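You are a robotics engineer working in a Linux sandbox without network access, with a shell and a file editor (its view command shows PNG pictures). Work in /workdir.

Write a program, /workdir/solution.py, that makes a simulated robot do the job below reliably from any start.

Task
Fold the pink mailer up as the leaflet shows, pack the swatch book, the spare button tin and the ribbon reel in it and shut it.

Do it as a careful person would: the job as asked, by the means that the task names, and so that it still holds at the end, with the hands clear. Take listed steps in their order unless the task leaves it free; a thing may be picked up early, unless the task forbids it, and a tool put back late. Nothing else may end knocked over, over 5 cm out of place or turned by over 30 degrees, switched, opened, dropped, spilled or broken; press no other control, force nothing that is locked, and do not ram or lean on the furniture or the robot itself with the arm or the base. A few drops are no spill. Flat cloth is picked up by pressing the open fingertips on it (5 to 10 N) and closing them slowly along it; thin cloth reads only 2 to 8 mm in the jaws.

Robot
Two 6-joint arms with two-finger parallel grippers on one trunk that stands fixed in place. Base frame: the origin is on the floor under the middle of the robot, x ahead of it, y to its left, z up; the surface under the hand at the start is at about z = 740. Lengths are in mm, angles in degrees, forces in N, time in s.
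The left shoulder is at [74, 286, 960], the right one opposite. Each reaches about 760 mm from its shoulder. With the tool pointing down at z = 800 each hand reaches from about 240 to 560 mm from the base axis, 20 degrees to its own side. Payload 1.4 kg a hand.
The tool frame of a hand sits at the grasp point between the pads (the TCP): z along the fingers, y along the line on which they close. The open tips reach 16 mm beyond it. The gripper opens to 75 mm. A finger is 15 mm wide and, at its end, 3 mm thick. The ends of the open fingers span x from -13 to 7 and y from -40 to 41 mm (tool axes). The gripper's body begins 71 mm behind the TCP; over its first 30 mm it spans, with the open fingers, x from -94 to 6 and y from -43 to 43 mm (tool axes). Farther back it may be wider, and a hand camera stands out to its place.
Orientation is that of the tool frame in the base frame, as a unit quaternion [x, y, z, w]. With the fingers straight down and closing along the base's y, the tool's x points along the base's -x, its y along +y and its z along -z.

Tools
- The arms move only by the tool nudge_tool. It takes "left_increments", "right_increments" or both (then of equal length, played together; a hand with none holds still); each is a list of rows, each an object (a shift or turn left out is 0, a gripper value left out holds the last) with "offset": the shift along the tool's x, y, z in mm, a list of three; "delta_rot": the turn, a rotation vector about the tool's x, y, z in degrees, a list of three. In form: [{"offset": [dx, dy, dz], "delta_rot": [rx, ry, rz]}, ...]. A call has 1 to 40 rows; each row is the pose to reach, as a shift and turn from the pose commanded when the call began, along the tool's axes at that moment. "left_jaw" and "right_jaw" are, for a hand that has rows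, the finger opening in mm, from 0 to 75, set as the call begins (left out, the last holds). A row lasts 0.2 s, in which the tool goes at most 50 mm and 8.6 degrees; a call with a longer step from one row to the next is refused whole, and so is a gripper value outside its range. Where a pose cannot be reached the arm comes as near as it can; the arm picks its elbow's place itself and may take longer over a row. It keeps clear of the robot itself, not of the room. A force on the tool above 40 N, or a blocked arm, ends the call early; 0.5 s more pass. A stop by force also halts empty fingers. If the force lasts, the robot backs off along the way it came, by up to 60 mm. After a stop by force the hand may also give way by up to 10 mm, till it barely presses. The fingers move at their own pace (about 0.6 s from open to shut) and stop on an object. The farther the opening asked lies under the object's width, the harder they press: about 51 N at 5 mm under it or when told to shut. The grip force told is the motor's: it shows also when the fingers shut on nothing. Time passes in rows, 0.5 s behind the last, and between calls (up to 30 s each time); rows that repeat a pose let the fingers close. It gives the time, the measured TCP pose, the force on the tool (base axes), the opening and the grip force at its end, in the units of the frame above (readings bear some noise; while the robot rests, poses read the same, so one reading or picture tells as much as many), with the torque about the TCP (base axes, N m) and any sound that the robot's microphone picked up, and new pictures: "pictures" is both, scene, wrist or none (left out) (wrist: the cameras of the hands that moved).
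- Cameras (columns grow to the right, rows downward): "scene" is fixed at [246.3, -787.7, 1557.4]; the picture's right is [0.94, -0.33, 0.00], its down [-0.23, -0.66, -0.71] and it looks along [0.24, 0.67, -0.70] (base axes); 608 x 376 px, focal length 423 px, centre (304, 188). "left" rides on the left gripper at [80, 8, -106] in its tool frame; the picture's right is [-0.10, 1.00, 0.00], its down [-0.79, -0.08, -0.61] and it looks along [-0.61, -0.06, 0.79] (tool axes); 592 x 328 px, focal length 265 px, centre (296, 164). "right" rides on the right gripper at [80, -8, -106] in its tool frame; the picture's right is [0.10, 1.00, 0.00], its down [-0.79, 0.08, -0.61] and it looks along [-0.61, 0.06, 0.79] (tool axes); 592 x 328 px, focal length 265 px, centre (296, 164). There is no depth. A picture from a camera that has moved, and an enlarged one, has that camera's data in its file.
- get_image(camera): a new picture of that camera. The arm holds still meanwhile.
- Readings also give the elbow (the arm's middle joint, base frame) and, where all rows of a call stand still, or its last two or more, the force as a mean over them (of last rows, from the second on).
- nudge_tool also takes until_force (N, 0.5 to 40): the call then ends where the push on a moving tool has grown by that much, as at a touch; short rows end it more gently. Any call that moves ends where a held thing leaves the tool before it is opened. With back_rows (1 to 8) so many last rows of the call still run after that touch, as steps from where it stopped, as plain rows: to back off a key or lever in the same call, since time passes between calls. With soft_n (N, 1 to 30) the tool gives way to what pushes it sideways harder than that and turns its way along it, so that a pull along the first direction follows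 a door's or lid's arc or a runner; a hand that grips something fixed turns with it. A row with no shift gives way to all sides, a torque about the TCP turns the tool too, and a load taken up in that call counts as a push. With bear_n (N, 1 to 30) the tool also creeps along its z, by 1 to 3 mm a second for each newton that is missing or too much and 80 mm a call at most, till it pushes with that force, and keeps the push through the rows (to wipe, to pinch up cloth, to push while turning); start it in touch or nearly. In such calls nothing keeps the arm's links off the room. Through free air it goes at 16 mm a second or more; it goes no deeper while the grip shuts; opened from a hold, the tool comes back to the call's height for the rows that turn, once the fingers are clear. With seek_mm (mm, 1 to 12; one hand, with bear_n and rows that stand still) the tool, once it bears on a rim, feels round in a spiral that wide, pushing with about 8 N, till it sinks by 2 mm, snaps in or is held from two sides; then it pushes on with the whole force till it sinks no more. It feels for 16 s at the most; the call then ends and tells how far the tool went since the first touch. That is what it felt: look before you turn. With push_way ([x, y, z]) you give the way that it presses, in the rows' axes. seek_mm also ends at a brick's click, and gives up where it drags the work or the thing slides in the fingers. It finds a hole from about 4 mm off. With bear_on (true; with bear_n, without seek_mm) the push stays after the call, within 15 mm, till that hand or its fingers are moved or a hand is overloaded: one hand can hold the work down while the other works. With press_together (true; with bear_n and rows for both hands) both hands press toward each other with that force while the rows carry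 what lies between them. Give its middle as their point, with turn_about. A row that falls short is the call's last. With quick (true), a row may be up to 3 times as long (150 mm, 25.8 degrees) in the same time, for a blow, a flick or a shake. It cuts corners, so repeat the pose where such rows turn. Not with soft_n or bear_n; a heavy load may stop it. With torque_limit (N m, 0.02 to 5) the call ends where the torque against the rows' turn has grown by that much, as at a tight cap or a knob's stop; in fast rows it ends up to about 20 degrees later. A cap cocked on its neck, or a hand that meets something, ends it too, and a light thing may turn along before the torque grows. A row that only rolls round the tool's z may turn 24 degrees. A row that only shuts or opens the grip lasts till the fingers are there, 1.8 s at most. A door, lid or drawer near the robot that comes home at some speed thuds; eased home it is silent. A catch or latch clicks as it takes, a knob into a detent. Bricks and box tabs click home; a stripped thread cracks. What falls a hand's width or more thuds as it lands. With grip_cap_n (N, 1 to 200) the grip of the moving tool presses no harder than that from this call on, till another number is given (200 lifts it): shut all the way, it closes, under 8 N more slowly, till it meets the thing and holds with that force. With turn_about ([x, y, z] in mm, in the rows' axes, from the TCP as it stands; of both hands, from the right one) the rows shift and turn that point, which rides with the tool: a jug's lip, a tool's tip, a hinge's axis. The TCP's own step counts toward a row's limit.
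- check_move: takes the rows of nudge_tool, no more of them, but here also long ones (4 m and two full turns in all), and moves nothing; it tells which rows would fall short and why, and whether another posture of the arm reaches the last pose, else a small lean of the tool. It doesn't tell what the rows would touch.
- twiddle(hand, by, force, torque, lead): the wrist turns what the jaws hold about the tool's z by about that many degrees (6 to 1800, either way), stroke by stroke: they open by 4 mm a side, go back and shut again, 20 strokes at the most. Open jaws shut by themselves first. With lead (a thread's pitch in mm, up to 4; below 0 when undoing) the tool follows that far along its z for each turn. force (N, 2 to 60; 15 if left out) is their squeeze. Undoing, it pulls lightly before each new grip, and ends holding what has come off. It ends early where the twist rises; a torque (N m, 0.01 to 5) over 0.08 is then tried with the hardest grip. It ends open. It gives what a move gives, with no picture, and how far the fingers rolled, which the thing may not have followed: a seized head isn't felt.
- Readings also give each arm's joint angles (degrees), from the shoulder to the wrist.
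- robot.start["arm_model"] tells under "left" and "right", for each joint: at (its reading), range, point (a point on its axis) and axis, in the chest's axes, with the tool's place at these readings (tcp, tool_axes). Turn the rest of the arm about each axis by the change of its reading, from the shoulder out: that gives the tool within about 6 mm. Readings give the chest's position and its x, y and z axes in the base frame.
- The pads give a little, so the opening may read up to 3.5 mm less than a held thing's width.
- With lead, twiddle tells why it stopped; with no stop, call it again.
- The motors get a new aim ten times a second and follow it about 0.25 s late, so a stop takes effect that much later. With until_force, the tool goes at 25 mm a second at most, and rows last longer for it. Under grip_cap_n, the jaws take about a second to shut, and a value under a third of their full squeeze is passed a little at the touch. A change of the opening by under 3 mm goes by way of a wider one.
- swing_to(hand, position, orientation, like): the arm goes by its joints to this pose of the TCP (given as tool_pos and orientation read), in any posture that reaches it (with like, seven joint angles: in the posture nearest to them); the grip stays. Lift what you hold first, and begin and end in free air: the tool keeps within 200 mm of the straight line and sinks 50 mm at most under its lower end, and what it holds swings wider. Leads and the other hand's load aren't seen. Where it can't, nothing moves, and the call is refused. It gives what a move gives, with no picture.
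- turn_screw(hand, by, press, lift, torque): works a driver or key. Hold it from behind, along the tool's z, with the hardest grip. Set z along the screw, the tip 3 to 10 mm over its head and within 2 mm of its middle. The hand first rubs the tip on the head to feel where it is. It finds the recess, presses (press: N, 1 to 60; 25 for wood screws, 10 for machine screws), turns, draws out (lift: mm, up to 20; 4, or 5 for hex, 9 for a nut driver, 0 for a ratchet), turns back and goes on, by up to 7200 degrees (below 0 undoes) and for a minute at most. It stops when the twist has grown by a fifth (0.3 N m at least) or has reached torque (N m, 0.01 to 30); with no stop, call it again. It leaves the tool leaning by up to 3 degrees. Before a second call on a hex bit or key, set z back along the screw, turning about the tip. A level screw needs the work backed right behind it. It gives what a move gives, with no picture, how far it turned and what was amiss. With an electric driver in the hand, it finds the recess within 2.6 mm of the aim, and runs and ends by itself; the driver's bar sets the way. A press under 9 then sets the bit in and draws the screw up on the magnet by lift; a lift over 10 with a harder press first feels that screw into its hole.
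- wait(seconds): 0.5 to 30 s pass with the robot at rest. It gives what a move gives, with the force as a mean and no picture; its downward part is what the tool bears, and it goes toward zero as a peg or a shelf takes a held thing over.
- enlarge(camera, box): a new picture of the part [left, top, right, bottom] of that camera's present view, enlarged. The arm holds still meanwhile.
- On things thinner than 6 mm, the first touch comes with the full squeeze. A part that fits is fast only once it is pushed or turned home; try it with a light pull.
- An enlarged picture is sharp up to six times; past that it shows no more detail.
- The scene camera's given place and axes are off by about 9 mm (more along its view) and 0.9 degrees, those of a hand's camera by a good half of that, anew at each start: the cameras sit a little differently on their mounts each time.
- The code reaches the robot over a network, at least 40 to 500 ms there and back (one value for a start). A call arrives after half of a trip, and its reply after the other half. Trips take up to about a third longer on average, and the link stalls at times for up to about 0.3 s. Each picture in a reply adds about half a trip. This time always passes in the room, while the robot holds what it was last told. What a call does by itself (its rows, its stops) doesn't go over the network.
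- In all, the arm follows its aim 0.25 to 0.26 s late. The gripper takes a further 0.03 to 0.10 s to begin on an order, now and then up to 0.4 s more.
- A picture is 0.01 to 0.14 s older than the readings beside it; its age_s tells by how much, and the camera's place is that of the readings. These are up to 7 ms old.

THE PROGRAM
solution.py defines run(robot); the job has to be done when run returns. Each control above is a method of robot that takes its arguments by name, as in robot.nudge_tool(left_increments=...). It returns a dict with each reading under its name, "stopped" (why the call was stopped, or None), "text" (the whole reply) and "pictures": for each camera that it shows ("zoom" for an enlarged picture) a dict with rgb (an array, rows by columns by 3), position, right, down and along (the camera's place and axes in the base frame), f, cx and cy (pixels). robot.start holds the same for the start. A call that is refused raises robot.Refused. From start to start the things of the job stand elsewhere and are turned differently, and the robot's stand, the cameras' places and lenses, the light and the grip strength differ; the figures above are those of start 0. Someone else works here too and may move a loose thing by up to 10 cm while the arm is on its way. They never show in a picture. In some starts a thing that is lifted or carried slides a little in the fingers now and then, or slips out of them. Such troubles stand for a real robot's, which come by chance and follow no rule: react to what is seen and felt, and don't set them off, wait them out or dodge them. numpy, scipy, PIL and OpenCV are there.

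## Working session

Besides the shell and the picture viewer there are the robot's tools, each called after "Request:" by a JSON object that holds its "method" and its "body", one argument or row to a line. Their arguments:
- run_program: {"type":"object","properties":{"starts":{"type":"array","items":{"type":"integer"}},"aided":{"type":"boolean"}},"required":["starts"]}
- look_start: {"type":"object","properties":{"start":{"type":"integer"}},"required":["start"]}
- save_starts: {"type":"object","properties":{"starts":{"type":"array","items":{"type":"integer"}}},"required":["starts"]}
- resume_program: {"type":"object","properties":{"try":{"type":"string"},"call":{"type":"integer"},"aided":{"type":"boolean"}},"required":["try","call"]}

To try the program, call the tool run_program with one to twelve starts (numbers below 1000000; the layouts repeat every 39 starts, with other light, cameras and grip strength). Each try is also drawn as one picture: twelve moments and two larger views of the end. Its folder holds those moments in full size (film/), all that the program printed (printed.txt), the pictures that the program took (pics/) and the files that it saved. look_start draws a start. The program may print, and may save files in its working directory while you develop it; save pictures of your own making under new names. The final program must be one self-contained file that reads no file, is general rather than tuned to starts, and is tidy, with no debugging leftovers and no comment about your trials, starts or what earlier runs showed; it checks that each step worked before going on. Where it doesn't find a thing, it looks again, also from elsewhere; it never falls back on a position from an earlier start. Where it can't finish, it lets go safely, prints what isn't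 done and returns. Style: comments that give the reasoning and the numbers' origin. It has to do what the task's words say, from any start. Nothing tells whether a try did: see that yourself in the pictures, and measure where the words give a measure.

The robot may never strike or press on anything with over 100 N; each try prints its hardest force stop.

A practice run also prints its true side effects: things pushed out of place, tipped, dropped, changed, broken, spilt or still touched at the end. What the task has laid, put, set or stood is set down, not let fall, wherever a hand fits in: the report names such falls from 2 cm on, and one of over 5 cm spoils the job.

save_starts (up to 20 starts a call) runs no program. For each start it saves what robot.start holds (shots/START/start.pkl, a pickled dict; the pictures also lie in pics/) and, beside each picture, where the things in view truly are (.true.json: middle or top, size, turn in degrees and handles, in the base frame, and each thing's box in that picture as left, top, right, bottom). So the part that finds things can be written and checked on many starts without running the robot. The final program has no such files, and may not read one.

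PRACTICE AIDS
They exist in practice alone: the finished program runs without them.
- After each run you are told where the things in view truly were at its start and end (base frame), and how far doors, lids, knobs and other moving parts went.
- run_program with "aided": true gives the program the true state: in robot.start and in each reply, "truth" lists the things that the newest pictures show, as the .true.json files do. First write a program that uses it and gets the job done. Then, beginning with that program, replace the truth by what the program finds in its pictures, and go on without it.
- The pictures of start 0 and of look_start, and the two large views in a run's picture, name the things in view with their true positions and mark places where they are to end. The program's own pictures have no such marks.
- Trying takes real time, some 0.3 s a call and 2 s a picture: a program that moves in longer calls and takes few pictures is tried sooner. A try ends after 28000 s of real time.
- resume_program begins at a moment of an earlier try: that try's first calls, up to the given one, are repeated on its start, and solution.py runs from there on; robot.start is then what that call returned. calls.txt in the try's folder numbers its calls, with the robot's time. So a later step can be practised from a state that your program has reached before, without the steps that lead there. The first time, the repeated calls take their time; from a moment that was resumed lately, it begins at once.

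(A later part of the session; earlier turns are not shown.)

View /workdir/dev/a.png

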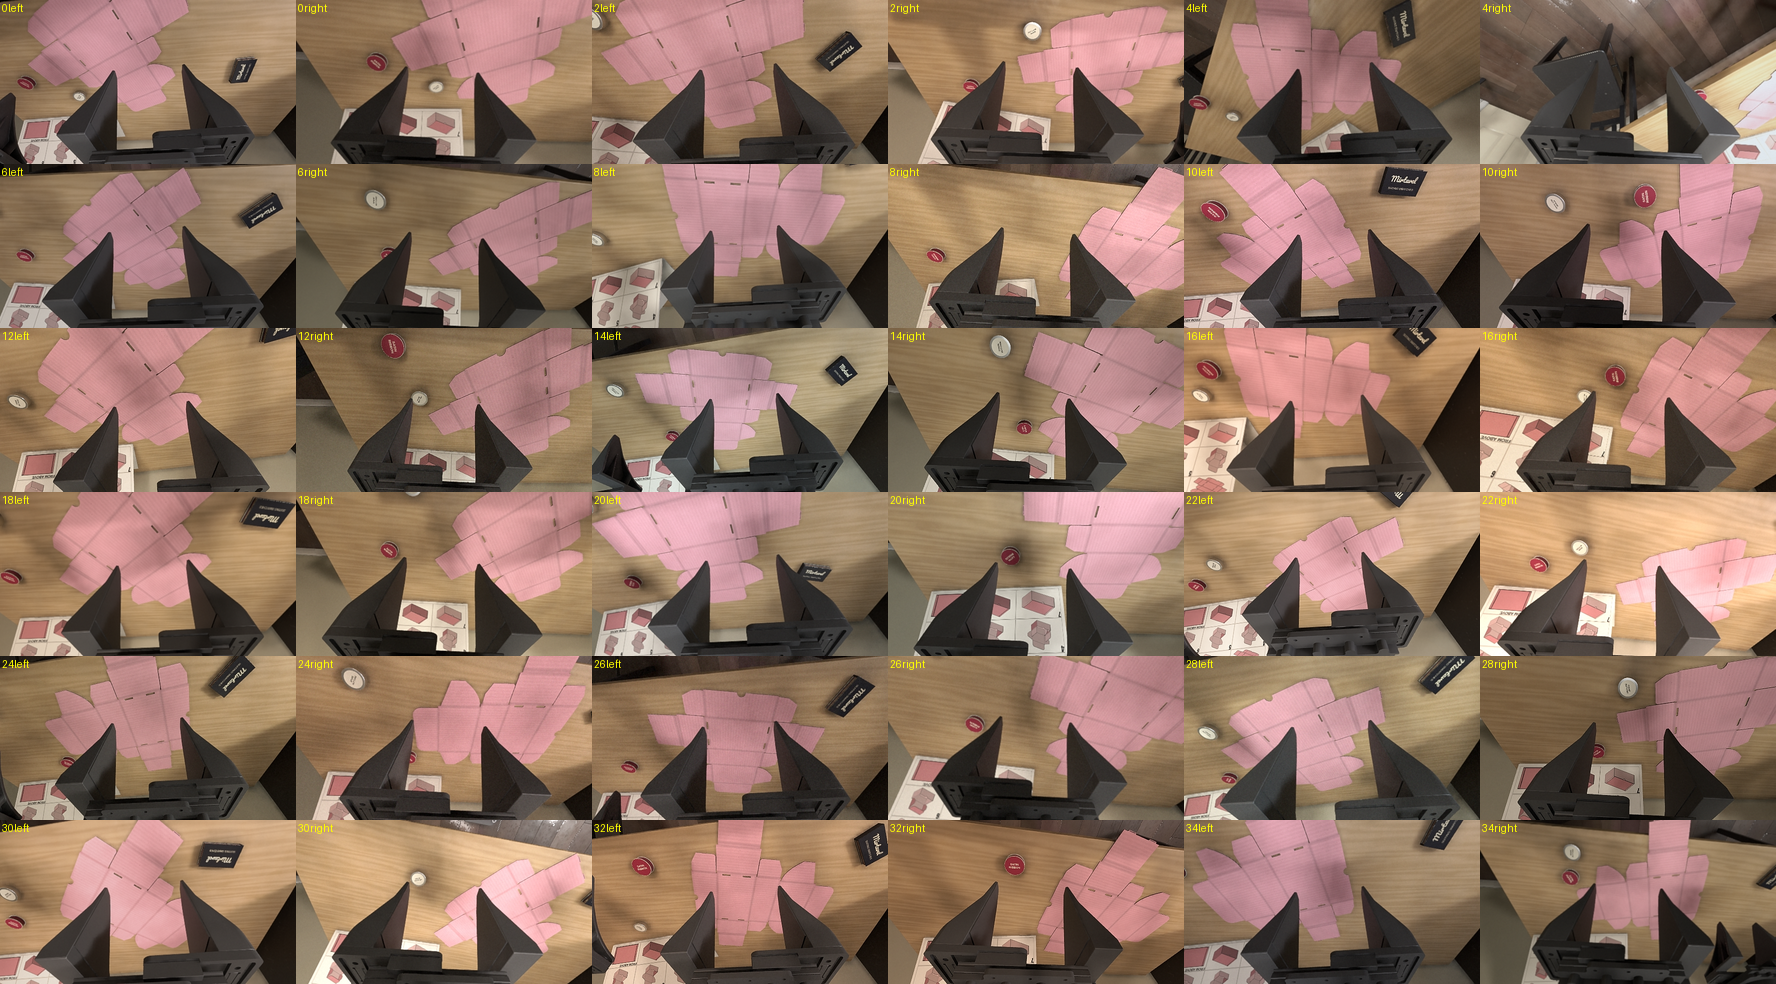

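```bash
cd /workdir; wc -l src/* dev/*.py; cat src/a_geom.py src/b_arm.py
```

```text
    76 src/a_geom.py
   172 src/b_arm.py
   123 src/c_motion.py
    62 src/d_blank.py
   428 src/f_ops.py
    90 src/g_items.py
     2 dev/build.py
    16 dev/cal1.py
    36 dev/cal2.py
   951 dev/core.py
    47 dev/dry.py
    11 dev/err.py
    65 dev/exp.py
    45 dev/expcal.py
    13 dev/fric.py
    21 dev/geom.py
     7 dev/gn.py
    19 dev/harness.py
    10 dev/layouts.py
    94 dev/lib0.py
    69 dev/model0.py
    18 dev/mont.py
    15 dev/over.py
    55 dev/plan.py
    16 dev/rect.py
    12 dev/rect2.py
    17 dev/sheet.py
    30 dev/show.py
    19 dev/t1.py
     7 dev/t2.py
    12 dev/t3.py
    27 dev/tipfit.py
    16 dev/tips.py
    22 dev/tmpl.py
    10 dev/truebox.py
    88 dev/viz.py
  2721 total
import math
import re

import cv2
import numpy as np
from scipy.spatial.transform import Rotation

# ---------------------------------------------------------------- geometry helpers

EX, EY, EZ = np.eye(3)


def rot(vector):
    """Rotation matrix of a rotation vector in degrees."""
    return cv2.Rodrigues(np.radians(np.asarray(vector, float)))[0]


def rotvec(matrix):
    return np.degrees(Rotation.from_matrix(matrix[:3, :3]).as_rotvec())


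def pose(matrix=None, origin=(0, 0, 0)):
    out = np.eye(4)
    if matrix is not None:
        out[:3, :3] = matrix
    out[:3, 3] = origin
    return out


def inverse(frame):
    return pose(frame[:3, :3].T, -frame[:3, :3].T @ frame[:3, 3])


def apply(frame, points):
    return np.asarray(points, float) @ frame[:3, :3].T + frame[:3, 3]


def shifted(frame, shift):
    return pose(frame[:3, :3], frame[:3, 3] + shift)


def turn_about(point, vector):
    matrix = rot(vector)
    return pose(matrix, point - matrix @ point)


def unit(vector):
    vector = np.asarray(vector, float)
    return vector / np.linalg.norm(vector, axis=-1, keepdims=True)


def wrap(angle):
    return (angle + 180) % 360 - 180


def sind(angle):
    return math.sin(math.radians(angle))


def cosd(angle):
    return math.cos(math.radians(angle))


def between(first, second, share):
    step = rotvec(first[:3, :3].T @ second[:3, :3])
    return pose(first[:3, :3] @ rot(share * step), first[:3, 3] + share * (second[:3, 3] - first[:3, 3]))


def distance(first, second):
    """How far two poses lie apart: (mm, degrees)."""
    return (np.linalg.norm(first[:3, 3] - second[:3, 3]),
            np.linalg.norm(rotvec(first[:3, :3].T @ second[:3, :3])))


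class Trouble(Exception):
    """A step did not work and cannot be mended."""


# ---------------------------------------------------------------- arm model

# Link lengths and joint ranges are those of robot.start["arm_model"].
SIDES = {"left": 1, "right": -1}
JOINT_RANGE = np.array([[-148, 173], [-88, 118], [22, 175], [-88, 88], [2, 178], [-118, 118.]])
UPPER_ARM, FOREARM, FOREARM_RISE, WRIST, HAND, HAND_OFFSET = 264, 245, 60, 74, 166.3, 44
TOOL_AT_ZERO = np.array([[0, 0, 1.], [0, 1, 0], [-1, 0, 0]])
DOWN = np.diag([-1., 1, -1])
TIP = 16                                    # the fingertips reach this far beyond the TCP
# Degrees by which friction keeps each joint behind its aim, and the joints' stiffness in N mm a degree.
FRICTION_LAG = np.array([0.25, 0.6, 0.55, 0.35, 0.42, 0.42])
STIFFNESS = np.radians([80e3, 80e3, 80e3, 10e3, 10e3, 10e3])
# One sigma of what is unknown of an arm: joint zeros (deg), camera mount (deg, mm), sag (deg a N m),
# play under gravity (deg), link lengths (mm), stand (deg, mm), play behind the last motion (deg).
ARM_SIGMA = np.r_[0.7, 0.8, 1.2, 4, 2, 4, [0.5] * 3, [3.5] * 3, 0.07, 0.2, 0.5, 0.8, 0.06, 0.1, 0.15, 0.15,
                  [2] * 3, 0.4, 0.6, 0.2, 12, 6, 3, [0.06] * 6]
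PLAY = np.array([0.15, 0.05, 0.02, 0.05, 0.1, 0.1])
# The stand that carries the arms, with the margin that the robot keeps from it (found with check_move).
STAND_X, STAND_Z = 160, 860
OWN_ARM = 80                                # the camera stays this far from the middle of its own shoulder and upper arm
# Balls (tool x, y, z, radius) that cover the camera, the gripper's body and the wrist.
HAND_BALLS = np.array([[87, 0, -115, 24], [-75, 30, -80, 20], [-75, -30, -80, 20], [-15, 30, -80, 20],
                       [-15, -30, -80, 20], [-44, 0, -115, 38], [-44, 0, -166, 48]])


def chain(side, q, stretch=(0, 0, 0)):
    """Tool pose, and a point on and the direction of each joint's axis."""
    foot = np.array([60, 300. * side, 960])
    turned = rot([0, 0, -side * q[0]])
    shoulder = foot + 20 * turned[:, 0]
    across = turned[:, 1]
    elbow = shoulder + turned @ rot([0, q[1], 0]) @ [0, 0, UPPER_ARM + stretch[0]]
    wrist = elbow + turned @ rot([0, q[1] + q[2] - 90, 0]) @ [FOREARM + stretch[1], 0, FOREARM_RISE]
    pitched = turned @ rot([0, q[1] + q[2] + q[3] - 90, 0])
    knuckle = wrist + (WRIST + stretch[2]) * pitched[:, 0]
    hand = pitched @ rot([0, 0, side * (q[4] - 90)]) @ rot([-side * q[5], 0, 0])
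    tool = pose(hand @ TOOL_AT_ZERO, knuckle + hand @ [HAND, 0, -HAND_OFFSET])
    return (tool, np.array([foot, shoulder, elbow, wrist, knuckle, knuckle]),
            np.array([-side * EZ, across, across, across, side * pitched[:, 2], -side * hand[:, 0]]))


def joints_for(side, tool):
    """Joint angles for a tool pose (elbow up), and the room left to the nearest limit (below 0: out of reach)."""
    knuckle = tool[:3, 3] - HAND * tool[:3, 2] - HAND_OFFSET * tool[:3, 0] - [60, 300 * side, 960]
    azimuth = math.atan2(knuckle[1], knuckle[0])
    hand = rot([0, 0, -math.degrees(azimuth)]) @ tool[:3, :3] @ TOOL_AT_ZERO.T
    yaw = math.asin(max(-1, min(1, hand[1, 0])))
    pitch = (math.atan2(-hand[2, 0], hand[0, 0]) + math.pi / 2) % (2 * math.pi) - math.pi / 2
    roll = math.atan2(-hand[1, 2], hand[1, 1])
    out = math.hypot(knuckle[0], knuckle[1]) - 20 - WRIST * math.cos(pitch)
    up = knuckle[2] + WRIST * math.sin(pitch)
    reach, lower = math.hypot(out, up), math.hypot(FOREARM, FOREARM_RISE)
    bend = math.acos(max(-1, min(1, (reach ** 2 - UPPER_ARM ** 2 - lower ** 2) / (2 * UPPER_ARM * lower))))
    shoulder = math.atan2(out, up) - math.atan2(lower * math.sin(bend), UPPER_ARM + lower * math.cos(bend))
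    elbow = bend + math.atan2(FOREARM_RISE, FOREARM)
    q = np.degrees([-side * azimuth, shoulder, elbow, pitch - shoulder - elbow + math.pi / 2,
                    math.pi / 2 + side * yaw, -side * roll])
    room = min((q - JOINT_RANGE[:, 0]).min(), (JOINT_RANGE[:, 1] - q).min())
    return q, room - max(0, reach - UPPER_ARM - lower)


def gravity_torque(side, q):
    """Rough torque of the links' weight on each joint in N m; only its course with the posture matters."""
    tool, at, axes = chain(side, q)
    centres = np.array([(at[1] + at[2]) / 2, (at[2] + at[3]) / 2, (at[3] + at[4]) / 2,
                        at[4] + 20 * tool[:3, 2], at[4] + 80 * tool[:3, 2]])
    weights = 9.81e-3 * np.array([1.5, 1.0, 0.45, 0.4, 0.7])
    levers = np.array([weights[j - 1:] @ (centres[j - 1:] - at[j]) for j in range(1, 5)])
    return axes[1:5, 1] * levers[:, 0] - axes[1:5, 0] * levers[:, 1]


def true_pose(side, q, errors, way=0, load=None):
    """Where the tool really is at the motor angles q, if the arm has these errors (see ARM_SIGMA)."""
    load = gravity_torque(side, q) if load is None else load
    real = q + errors[:6] + (errors[29:35] - PLAY) * way
    real[1:5] += errors[12:16] * load + errors[16:20] * np.tanh(load / 0.15)
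    stand = shifted(turn_about(np.array([60, 300. * side, 960]), errors[23:26]), errors[26:29])
    return stand @ chain(side, real, errors[20:23])[0]


def camera_mount(side, errors):
    """The hand camera (x right, y down, z along) in the tool frame: the stated mount plus its error."""
    along = unit([-0.609, -0.060 * side, 0.791])
    right = unit([-0.098 * side, 0.995, 0])
    stated = pose(np.c_[right, np.cross(along, right), along], [79.6, 7.8 * side, -106])
    return stated @ pose(rot(errors[6:9]), errors[9:12])


def hand_pose(tip, yaw=0, lean=(0, 0), finger=(0, 0)):
    """Tool pose that has the point `finger` (tool x, y) of the fingers' end at `tip`.

    At yaw 0 the camera is on the -x side; lean is the way (x, y) and the angle by which the wrist leans over.
    """
    axes = rot([-lean[1], lean[0], 0]) @ rot([0, 0, yaw]) @ DOWN
    return pose(axes, np.asarray(tip, float) - axes @ [finger[0], finger[1], TIP])


class Arm:
    """One arm: what it was told, what it reads, and the errors that turn readings into true poses."""

    def __init__(self, name, reading):
        self.name, self.side = name, SIDES[name]
        self.errors = np.zeros(len(ARM_SIGMA))
        self.read(reading)
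        self.aim = self.q.copy()            # the joint angles of the commanded pose
        self.goal = self.q.copy()           # the same without the lead that makes up for friction
        self.way = np.zeros(6)              # the way each joint went last
        self.push = np.zeros(3)             # the force with which the fingertips are meant to push
        self.jaw = self.opening

    def read(self, reading):
        stated = pose(Rotation.from_quat(reading[self.name + "_orientation"]).as_matrix(),
                      reading[self.name + "_tool_pos"])
        self.q = joints_for(self.side, stated)[0]
        self.opening = reading[self.name + "_opening"]
        self.joints = list(reading[self.name + "_joint angles"])

    def pose_at(self, q):
        return true_pose(self.side, q, self.errors)

    @property
    def pose(self):
        return true_pose(self.side, self.q, self.errors, self.way)

    @property
    def tip(self):
        return apply(self.pose, [0, 0, TIP])

    @property
    def target(self):
        return self.pose_at(self.goal - self.give(self.goal - self.give(self.goal, self.push), self.push))

    def solve(self, tool):
        """Motor angles that truly bring the tool to this pose, and their room."""
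        stated = tool
        for _ in range(3):
            stated = stated @ inverse(self.pose_at(joints_for(self.side, stated)[0])) @ tool
        return joints_for(self.side, stated)

    def room(self, tool, push=(0, 0, 0)):
        """How much room a pose leaves: degrees to the joints' ends, or half the mm to the robot's own body."""
        q, room = self.solve(tool)
        q = q + self.give(q, push)
        stated, at, _ = chain(self.side, q)
        room = min(room, (q - JOINT_RANGE[:, 0]).min(), (JOINT_RANGE[:, 1] - q).min())
        for frame in (tool, stated):
            balls = np.r_[apply(frame, HAND_BALLS[:, :3]), [at[3]]]
            gaps = np.hypot(np.maximum(balls[:, 0] - STAND_X, 0), np.maximum(balls[:, 2] - STAND_Z, 0))
            room = min(room, (gaps - np.r_[HAND_BALLS[:, 3], 45]).min() / 2)
        own = np.linspace([at[0] - 80 * EZ, at[1]], [at[0], at[2]], 6).reshape(-1, 3)
        return min(room, (np.linalg.norm(own - apply(stated, HAND_BALLS[0, :3]), axis=1).min() - OWN_ARM) / 2)

    def give(self, q, force):
        """By how many degrees the soft joints give when the fingertips push with this force."""
        tool, at, axes = chain(self.side, q)
        return np.cross(axes, apply(tool, [0, 0, TIP]) - at) @ force / STIFFNESS

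    def force_for(self, shift):
        """The force under which the fingertips give by this shift."""
        tool, at, axes = chain(self.side, self.q)
        levers = np.cross(axes, apply(tool, [0, 0, TIP]) - at)
        return np.linalg.solve(np.radians(levers.T / STIFFNESS) @ levers, shift)

    def force(self):
        """The force with which the fingertips push, from how far the joints stand off their aim."""
        tool, at, axes = chain(self.side, self.q)
        levers = np.radians(np.cross(axes, apply(tool, [0, 0, TIP]) - at))
        scale = np.radians(1) * STIFFNESS
        return np.linalg.lstsq(levers / (scale * FRICTION_LAG)[:, None], (self.goal - self.q) / FRICTION_LAG,
                               rcond=None)[0]
```

```bash
cd /workdir; cat src/c_motion.py src/d_blank.py
```

```text
# ---------------------------------------------------------------- moving

class Robot:
    """Both arms, moved along paths of true poses."""

    def __init__(self, robot):
        self.robot = robot
        self.arms = {name: Arm(name, robot.start) for name in SIDES}
        self.left, self.right = self.arms["left"], self.arms["right"]
        self.sounds = []

    def call(self, tool, **arguments):
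        reply = getattr(self.robot, tool)(**arguments)
        if "left_tool_pos" in reply:
            for arm in self.arms.values():
                arm.read(reply)
        self.sounds += [str(value) for key, value in reply.items() if key == "heard"]
        return reply

    def line(self, arm, stations, step=25, turn=6, push=(0, 0, 0)):
        """Joint angles for rows along straight lines through these poses, while the push grows to `push`.

        A station is a pose, or a pose with a push of its own.
        """
        rows, last = [], arm.target
        for station in stations:
            goal, force = station if isinstance(station, tuple) else (station, push)
            force = np.asarray(force, float)
            far, angle = distance(last, goal)
            q = arm.solve(goal)[0]
            far += distance(chain(arm.side, q + arm.give(q, force - arm.push))[0], chain(arm.side, q)[0])[0]
            count = max(1, math.ceil(max(far / step, angle / turn) - 1e-3))
            for share in np.arange(1, count + 1) / count:
                q, room = arm.solve(between(last, goal, share))
                if room < 1:
                    raise Trouble(f"the {arm.name} hand cannot reach {np.round(goal[:3, 3])}")
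                rows.append(q + arm.give(q, arm.push + share * (force - arm.push)))
            last, arm.push = goal, force
        return rows

    def play(self, rows, jaws=None, rest=0, **options):
        """Send rows of joint angles, {arm: rows}; each joint is led by its friction lag."""
        jaws = jaws or {}
        rows = {**{arm: [arm.goal] for arm in jaws}, **rows}
        count = max(map(len, rows.values())) + rest
        rows = {arm: path + path[-1:] * (count - len(path)) for arm, path in rows.items()}
        resumed = 0
        while any(rows.values()):
            arguments = dict(options)
            for arm, path in rows.items():
                back, steps = inverse(chain(arm.side, arm.aim)[0]), []
                for q in path[:40]:
                    arm.way = np.clip(arm.way + (q - arm.goal) / 0.15, -1, 1)
                    arm.goal, arm.aim = q, q + FRICTION_LAG * arm.way
                    step = back @ chain(arm.side, arm.aim)[0]
                    steps.append({"offset": step[:3, 3].tolist(), "delta_rot": rotvec(step).tolist()})
                arguments[arm.name + "_increments"] = steps
                if arm in jaws:
                    arm.jaw = arguments[arm.name + "_jaw"] = float(jaws[arm])
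            reply = self.call("nudge_tool", **arguments)
            stop = reply["stopped"] or next((key for key in reply if "out of reach" in key), None)
            if not stop:
                rows = {arm: path[40:] for arm, path in rows.items()}
                continue
            row = re.search(r"row (\d+)", stop)
            done = int(row.group(1)) - 1 if row else 0
            rows = {arm: rows[arm][min(done, len(rows[arm]) - 1):] if arm in rows else [arm.goal]
                    for arm in self.arms.values()}
            for arm in rows:
                self.take_stock(arm)
            resumed += 1
            if "held thing left" not in stop or resumed > 4:
                for arm in rows:
                    arm.push = np.zeros(3)
                raise Trouble("a move ended early: " + stop)
            # Card that snaps away from the fingers reads as a lost hold: go on, the caller checks what it holds.
            count = max(map(len, rows.values()))
            rows = {arm: list(np.linspace(arm.q, path[0], 5)[1:]) + path + path[-1:] * (count - len(path))
                    for arm, path in rows.items()}

    def take_stock(self, arm):
        """A stop changes the commanded poses of both arms by an unknown amount. An absolute order makes it known."""
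        arm.aim, arm.goal, arm.way = arm.q.copy(), arm.q.copy(), np.zeros(6)
        tool = chain(arm.side, arm.aim)[0]
        self.call("swing_to", hand=arm.name, position=tool[:3, 3].tolist(), like=arm.joints,
                  orientation=Rotation.from_matrix(tool[:3, :3]).as_quat().tolist())

    def move(self, arm, *stations, step=25, turn=6, jaw=None, rest=0, push=(0, 0, 0), **options):
        self.play({arm: self.line(arm, stations, step, turn, push)}, None if jaw is None else {arm: jaw}, rest, **options)

    def grip(self, arm, jaw, **options):
        self.play({}, {arm: jaw}, rest=3, **options)

    def swing(self, arm, goal, **options):
        q, room = arm.solve(goal)
        if room < 1:
            raise Trouble(f"the {arm.name} hand cannot reach {np.round(goal[:3, 3])}")
        far = distance(arm.target, goal)
        count = int(max(np.abs(q - arm.goal).max() / 4.5, far[0] / 30, far[1] / 6)) + 1
        self.play({arm: [arm.goal + (q - arm.goal) * (k + 1) / count for k in range(count)]}, **options)

    def press_on(self, arm, goal, limit, slack=1.5, tries=3):
        """Push harder, up to `limit` N, until the soft arm has really brought the fingertips to this pose."""
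        for _ in range(tries):
            short = apply(goal, [0, 0, TIP]) - arm.tip
            if np.linalg.norm(short) < slack:
                return True
            push = arm.push + arm.force_for(short)
            self.move(arm, goal, step=5, push=push * min(1, limit / np.linalg.norm(push)))
        return np.linalg.norm(apply(goal, [0, 0, TIP]) - arm.tip) < slack

    def rise(self, arm, height):
        """Straight up, or as near to that as the arm reaches, till the fingertips are this high over the table."""
        target = arm.target
        up = max(0, TABLE + height - apply(target, [0, 0, TIP])[2])
        home = unit(([60, 300 * arm.side, 0] - target[:3, 3]) * [1, 1, 0])
        goals = [shifted(target, up * (EZ + slope * home)) for slope in (0, 0.2, 0.5, 1)]
        self.move(arm, next((goal for goal in goals if arm.room(goal) > 2), goals[-1]))

    def park(self, arm):
        self.swing(arm, hand_pose([330, 400 * arm.side, 930], -35 * arm.side))


# ---------------------------------------------------------------- the mailer

# The mailer's frame: origin in the middle of the floor's card, x to the right wall, y to the lid, z up.
# All measures are those of the die-cut blank, in mm.
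TABLE = 740
CARD = 2.8
HALF_X, HALF_Y, HEIGHT = 93.2, 56.5, 73


class Panel:
    def __init__(self, parent, pivot, axis, outline):
        self.parent = parent
        self.pivot, self.axis = np.array([*pivot, 0.]), np.array([*axis, 0.])
        self.outline = np.array(outline, float)     # counter-clockwise, as it lies in the flat blank


def make_panels():
    def mirrored(half):
        return half + [(-x, y) for x, y in half[::-1]]

    panels = {
        "floor": Panel(None, (0, 0), (0, 0), mirrored([(93.2, -56.5), (93.2, 56.5)])),
        "front": Panel("floor", (0, -56.5), (-1, 0),
                       mirrored([(0.1, -118.3), (7.8, -121.5), (11, -129.3), (90.7, -129.3), (90.7, -56.5)])),
        "back": Panel("floor", (0, 56.5), (1, 0), mirrored([(90.6, 56.5), (90.6, 129.6)])),
        "lid": Panel("back", (0, 129.6), (1, 0), mirrored([(83, 129.6), (83, 239.2)])),
        "tuck": Panel("lid", (0, 239.2), (1, 0), mirrored(
            [(77.7, 239.2), (77.7, 283.5), (76, 291.8), (71.3, 299), (64.2, 303.9), (55.8, 305.6)])),
    }
    ear = [(90, 59.8), (138.9, 59.8), (142.9, 63.8), (142.9, 111.5), (117.5, 125.7), (90, 127.4)]
    for end, sign in (("R", 1), ("L", -1)):
        for name, parent, outline in (
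                ("back ear", "back", ear),
                ("front ear", "front", [(x, -y) for x, y in ear[::-1]]),
                ("outer", "floor", [(93.2, -56.3), (98.2, -57.9), (166.4, -57.9), (166.4, 57.9), (98.2, 57.9),
                                    (93.2, 56.3)]),
                ("top", "outer " + end, [(166.4, -53.9), (173.2, -53.9), (173.2, 53.9), (166.4, 53.9)]),
                ("inner", "top " + end, [(173.2, -53.9), (245, -50.6), (245, 50.6), (173.2, 53.9)]),
                ("wing", "lid", [(82, 132.2), (92.3, 133.6), (103.4, 137.6), (115.9, 145.4), (132.5, 161.1),
                                 (146.4, 178.5), (146.4, 210), (82, 232.8)])):
            panels[f"{name} {end}"] = Panel(parent, (sign * outline[0][0], 0), (0, -sign),
                                            [(sign * x, y) for x, y in outline][::sign])
    return panels


PANELS = make_panels()
HINGES = [name for name in PANELS if name != "floor"]


def panel_frames(angles):
    """For each panel the map from its place in the flat blank to its place when folded by these angles."""
    frames = {"floor": np.eye(4)}
    for name in HINGES:
        panel = PANELS[name]
        frames[name] = frames[panel.parent] @ turn_about(panel.pivot, panel.axis * angles.get(name, 0))
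    return frames


def box_pose(x, y, yaw):
    return pose(rot([0, 0, yaw]), [x, y, TABLE + CARD / 2])
```

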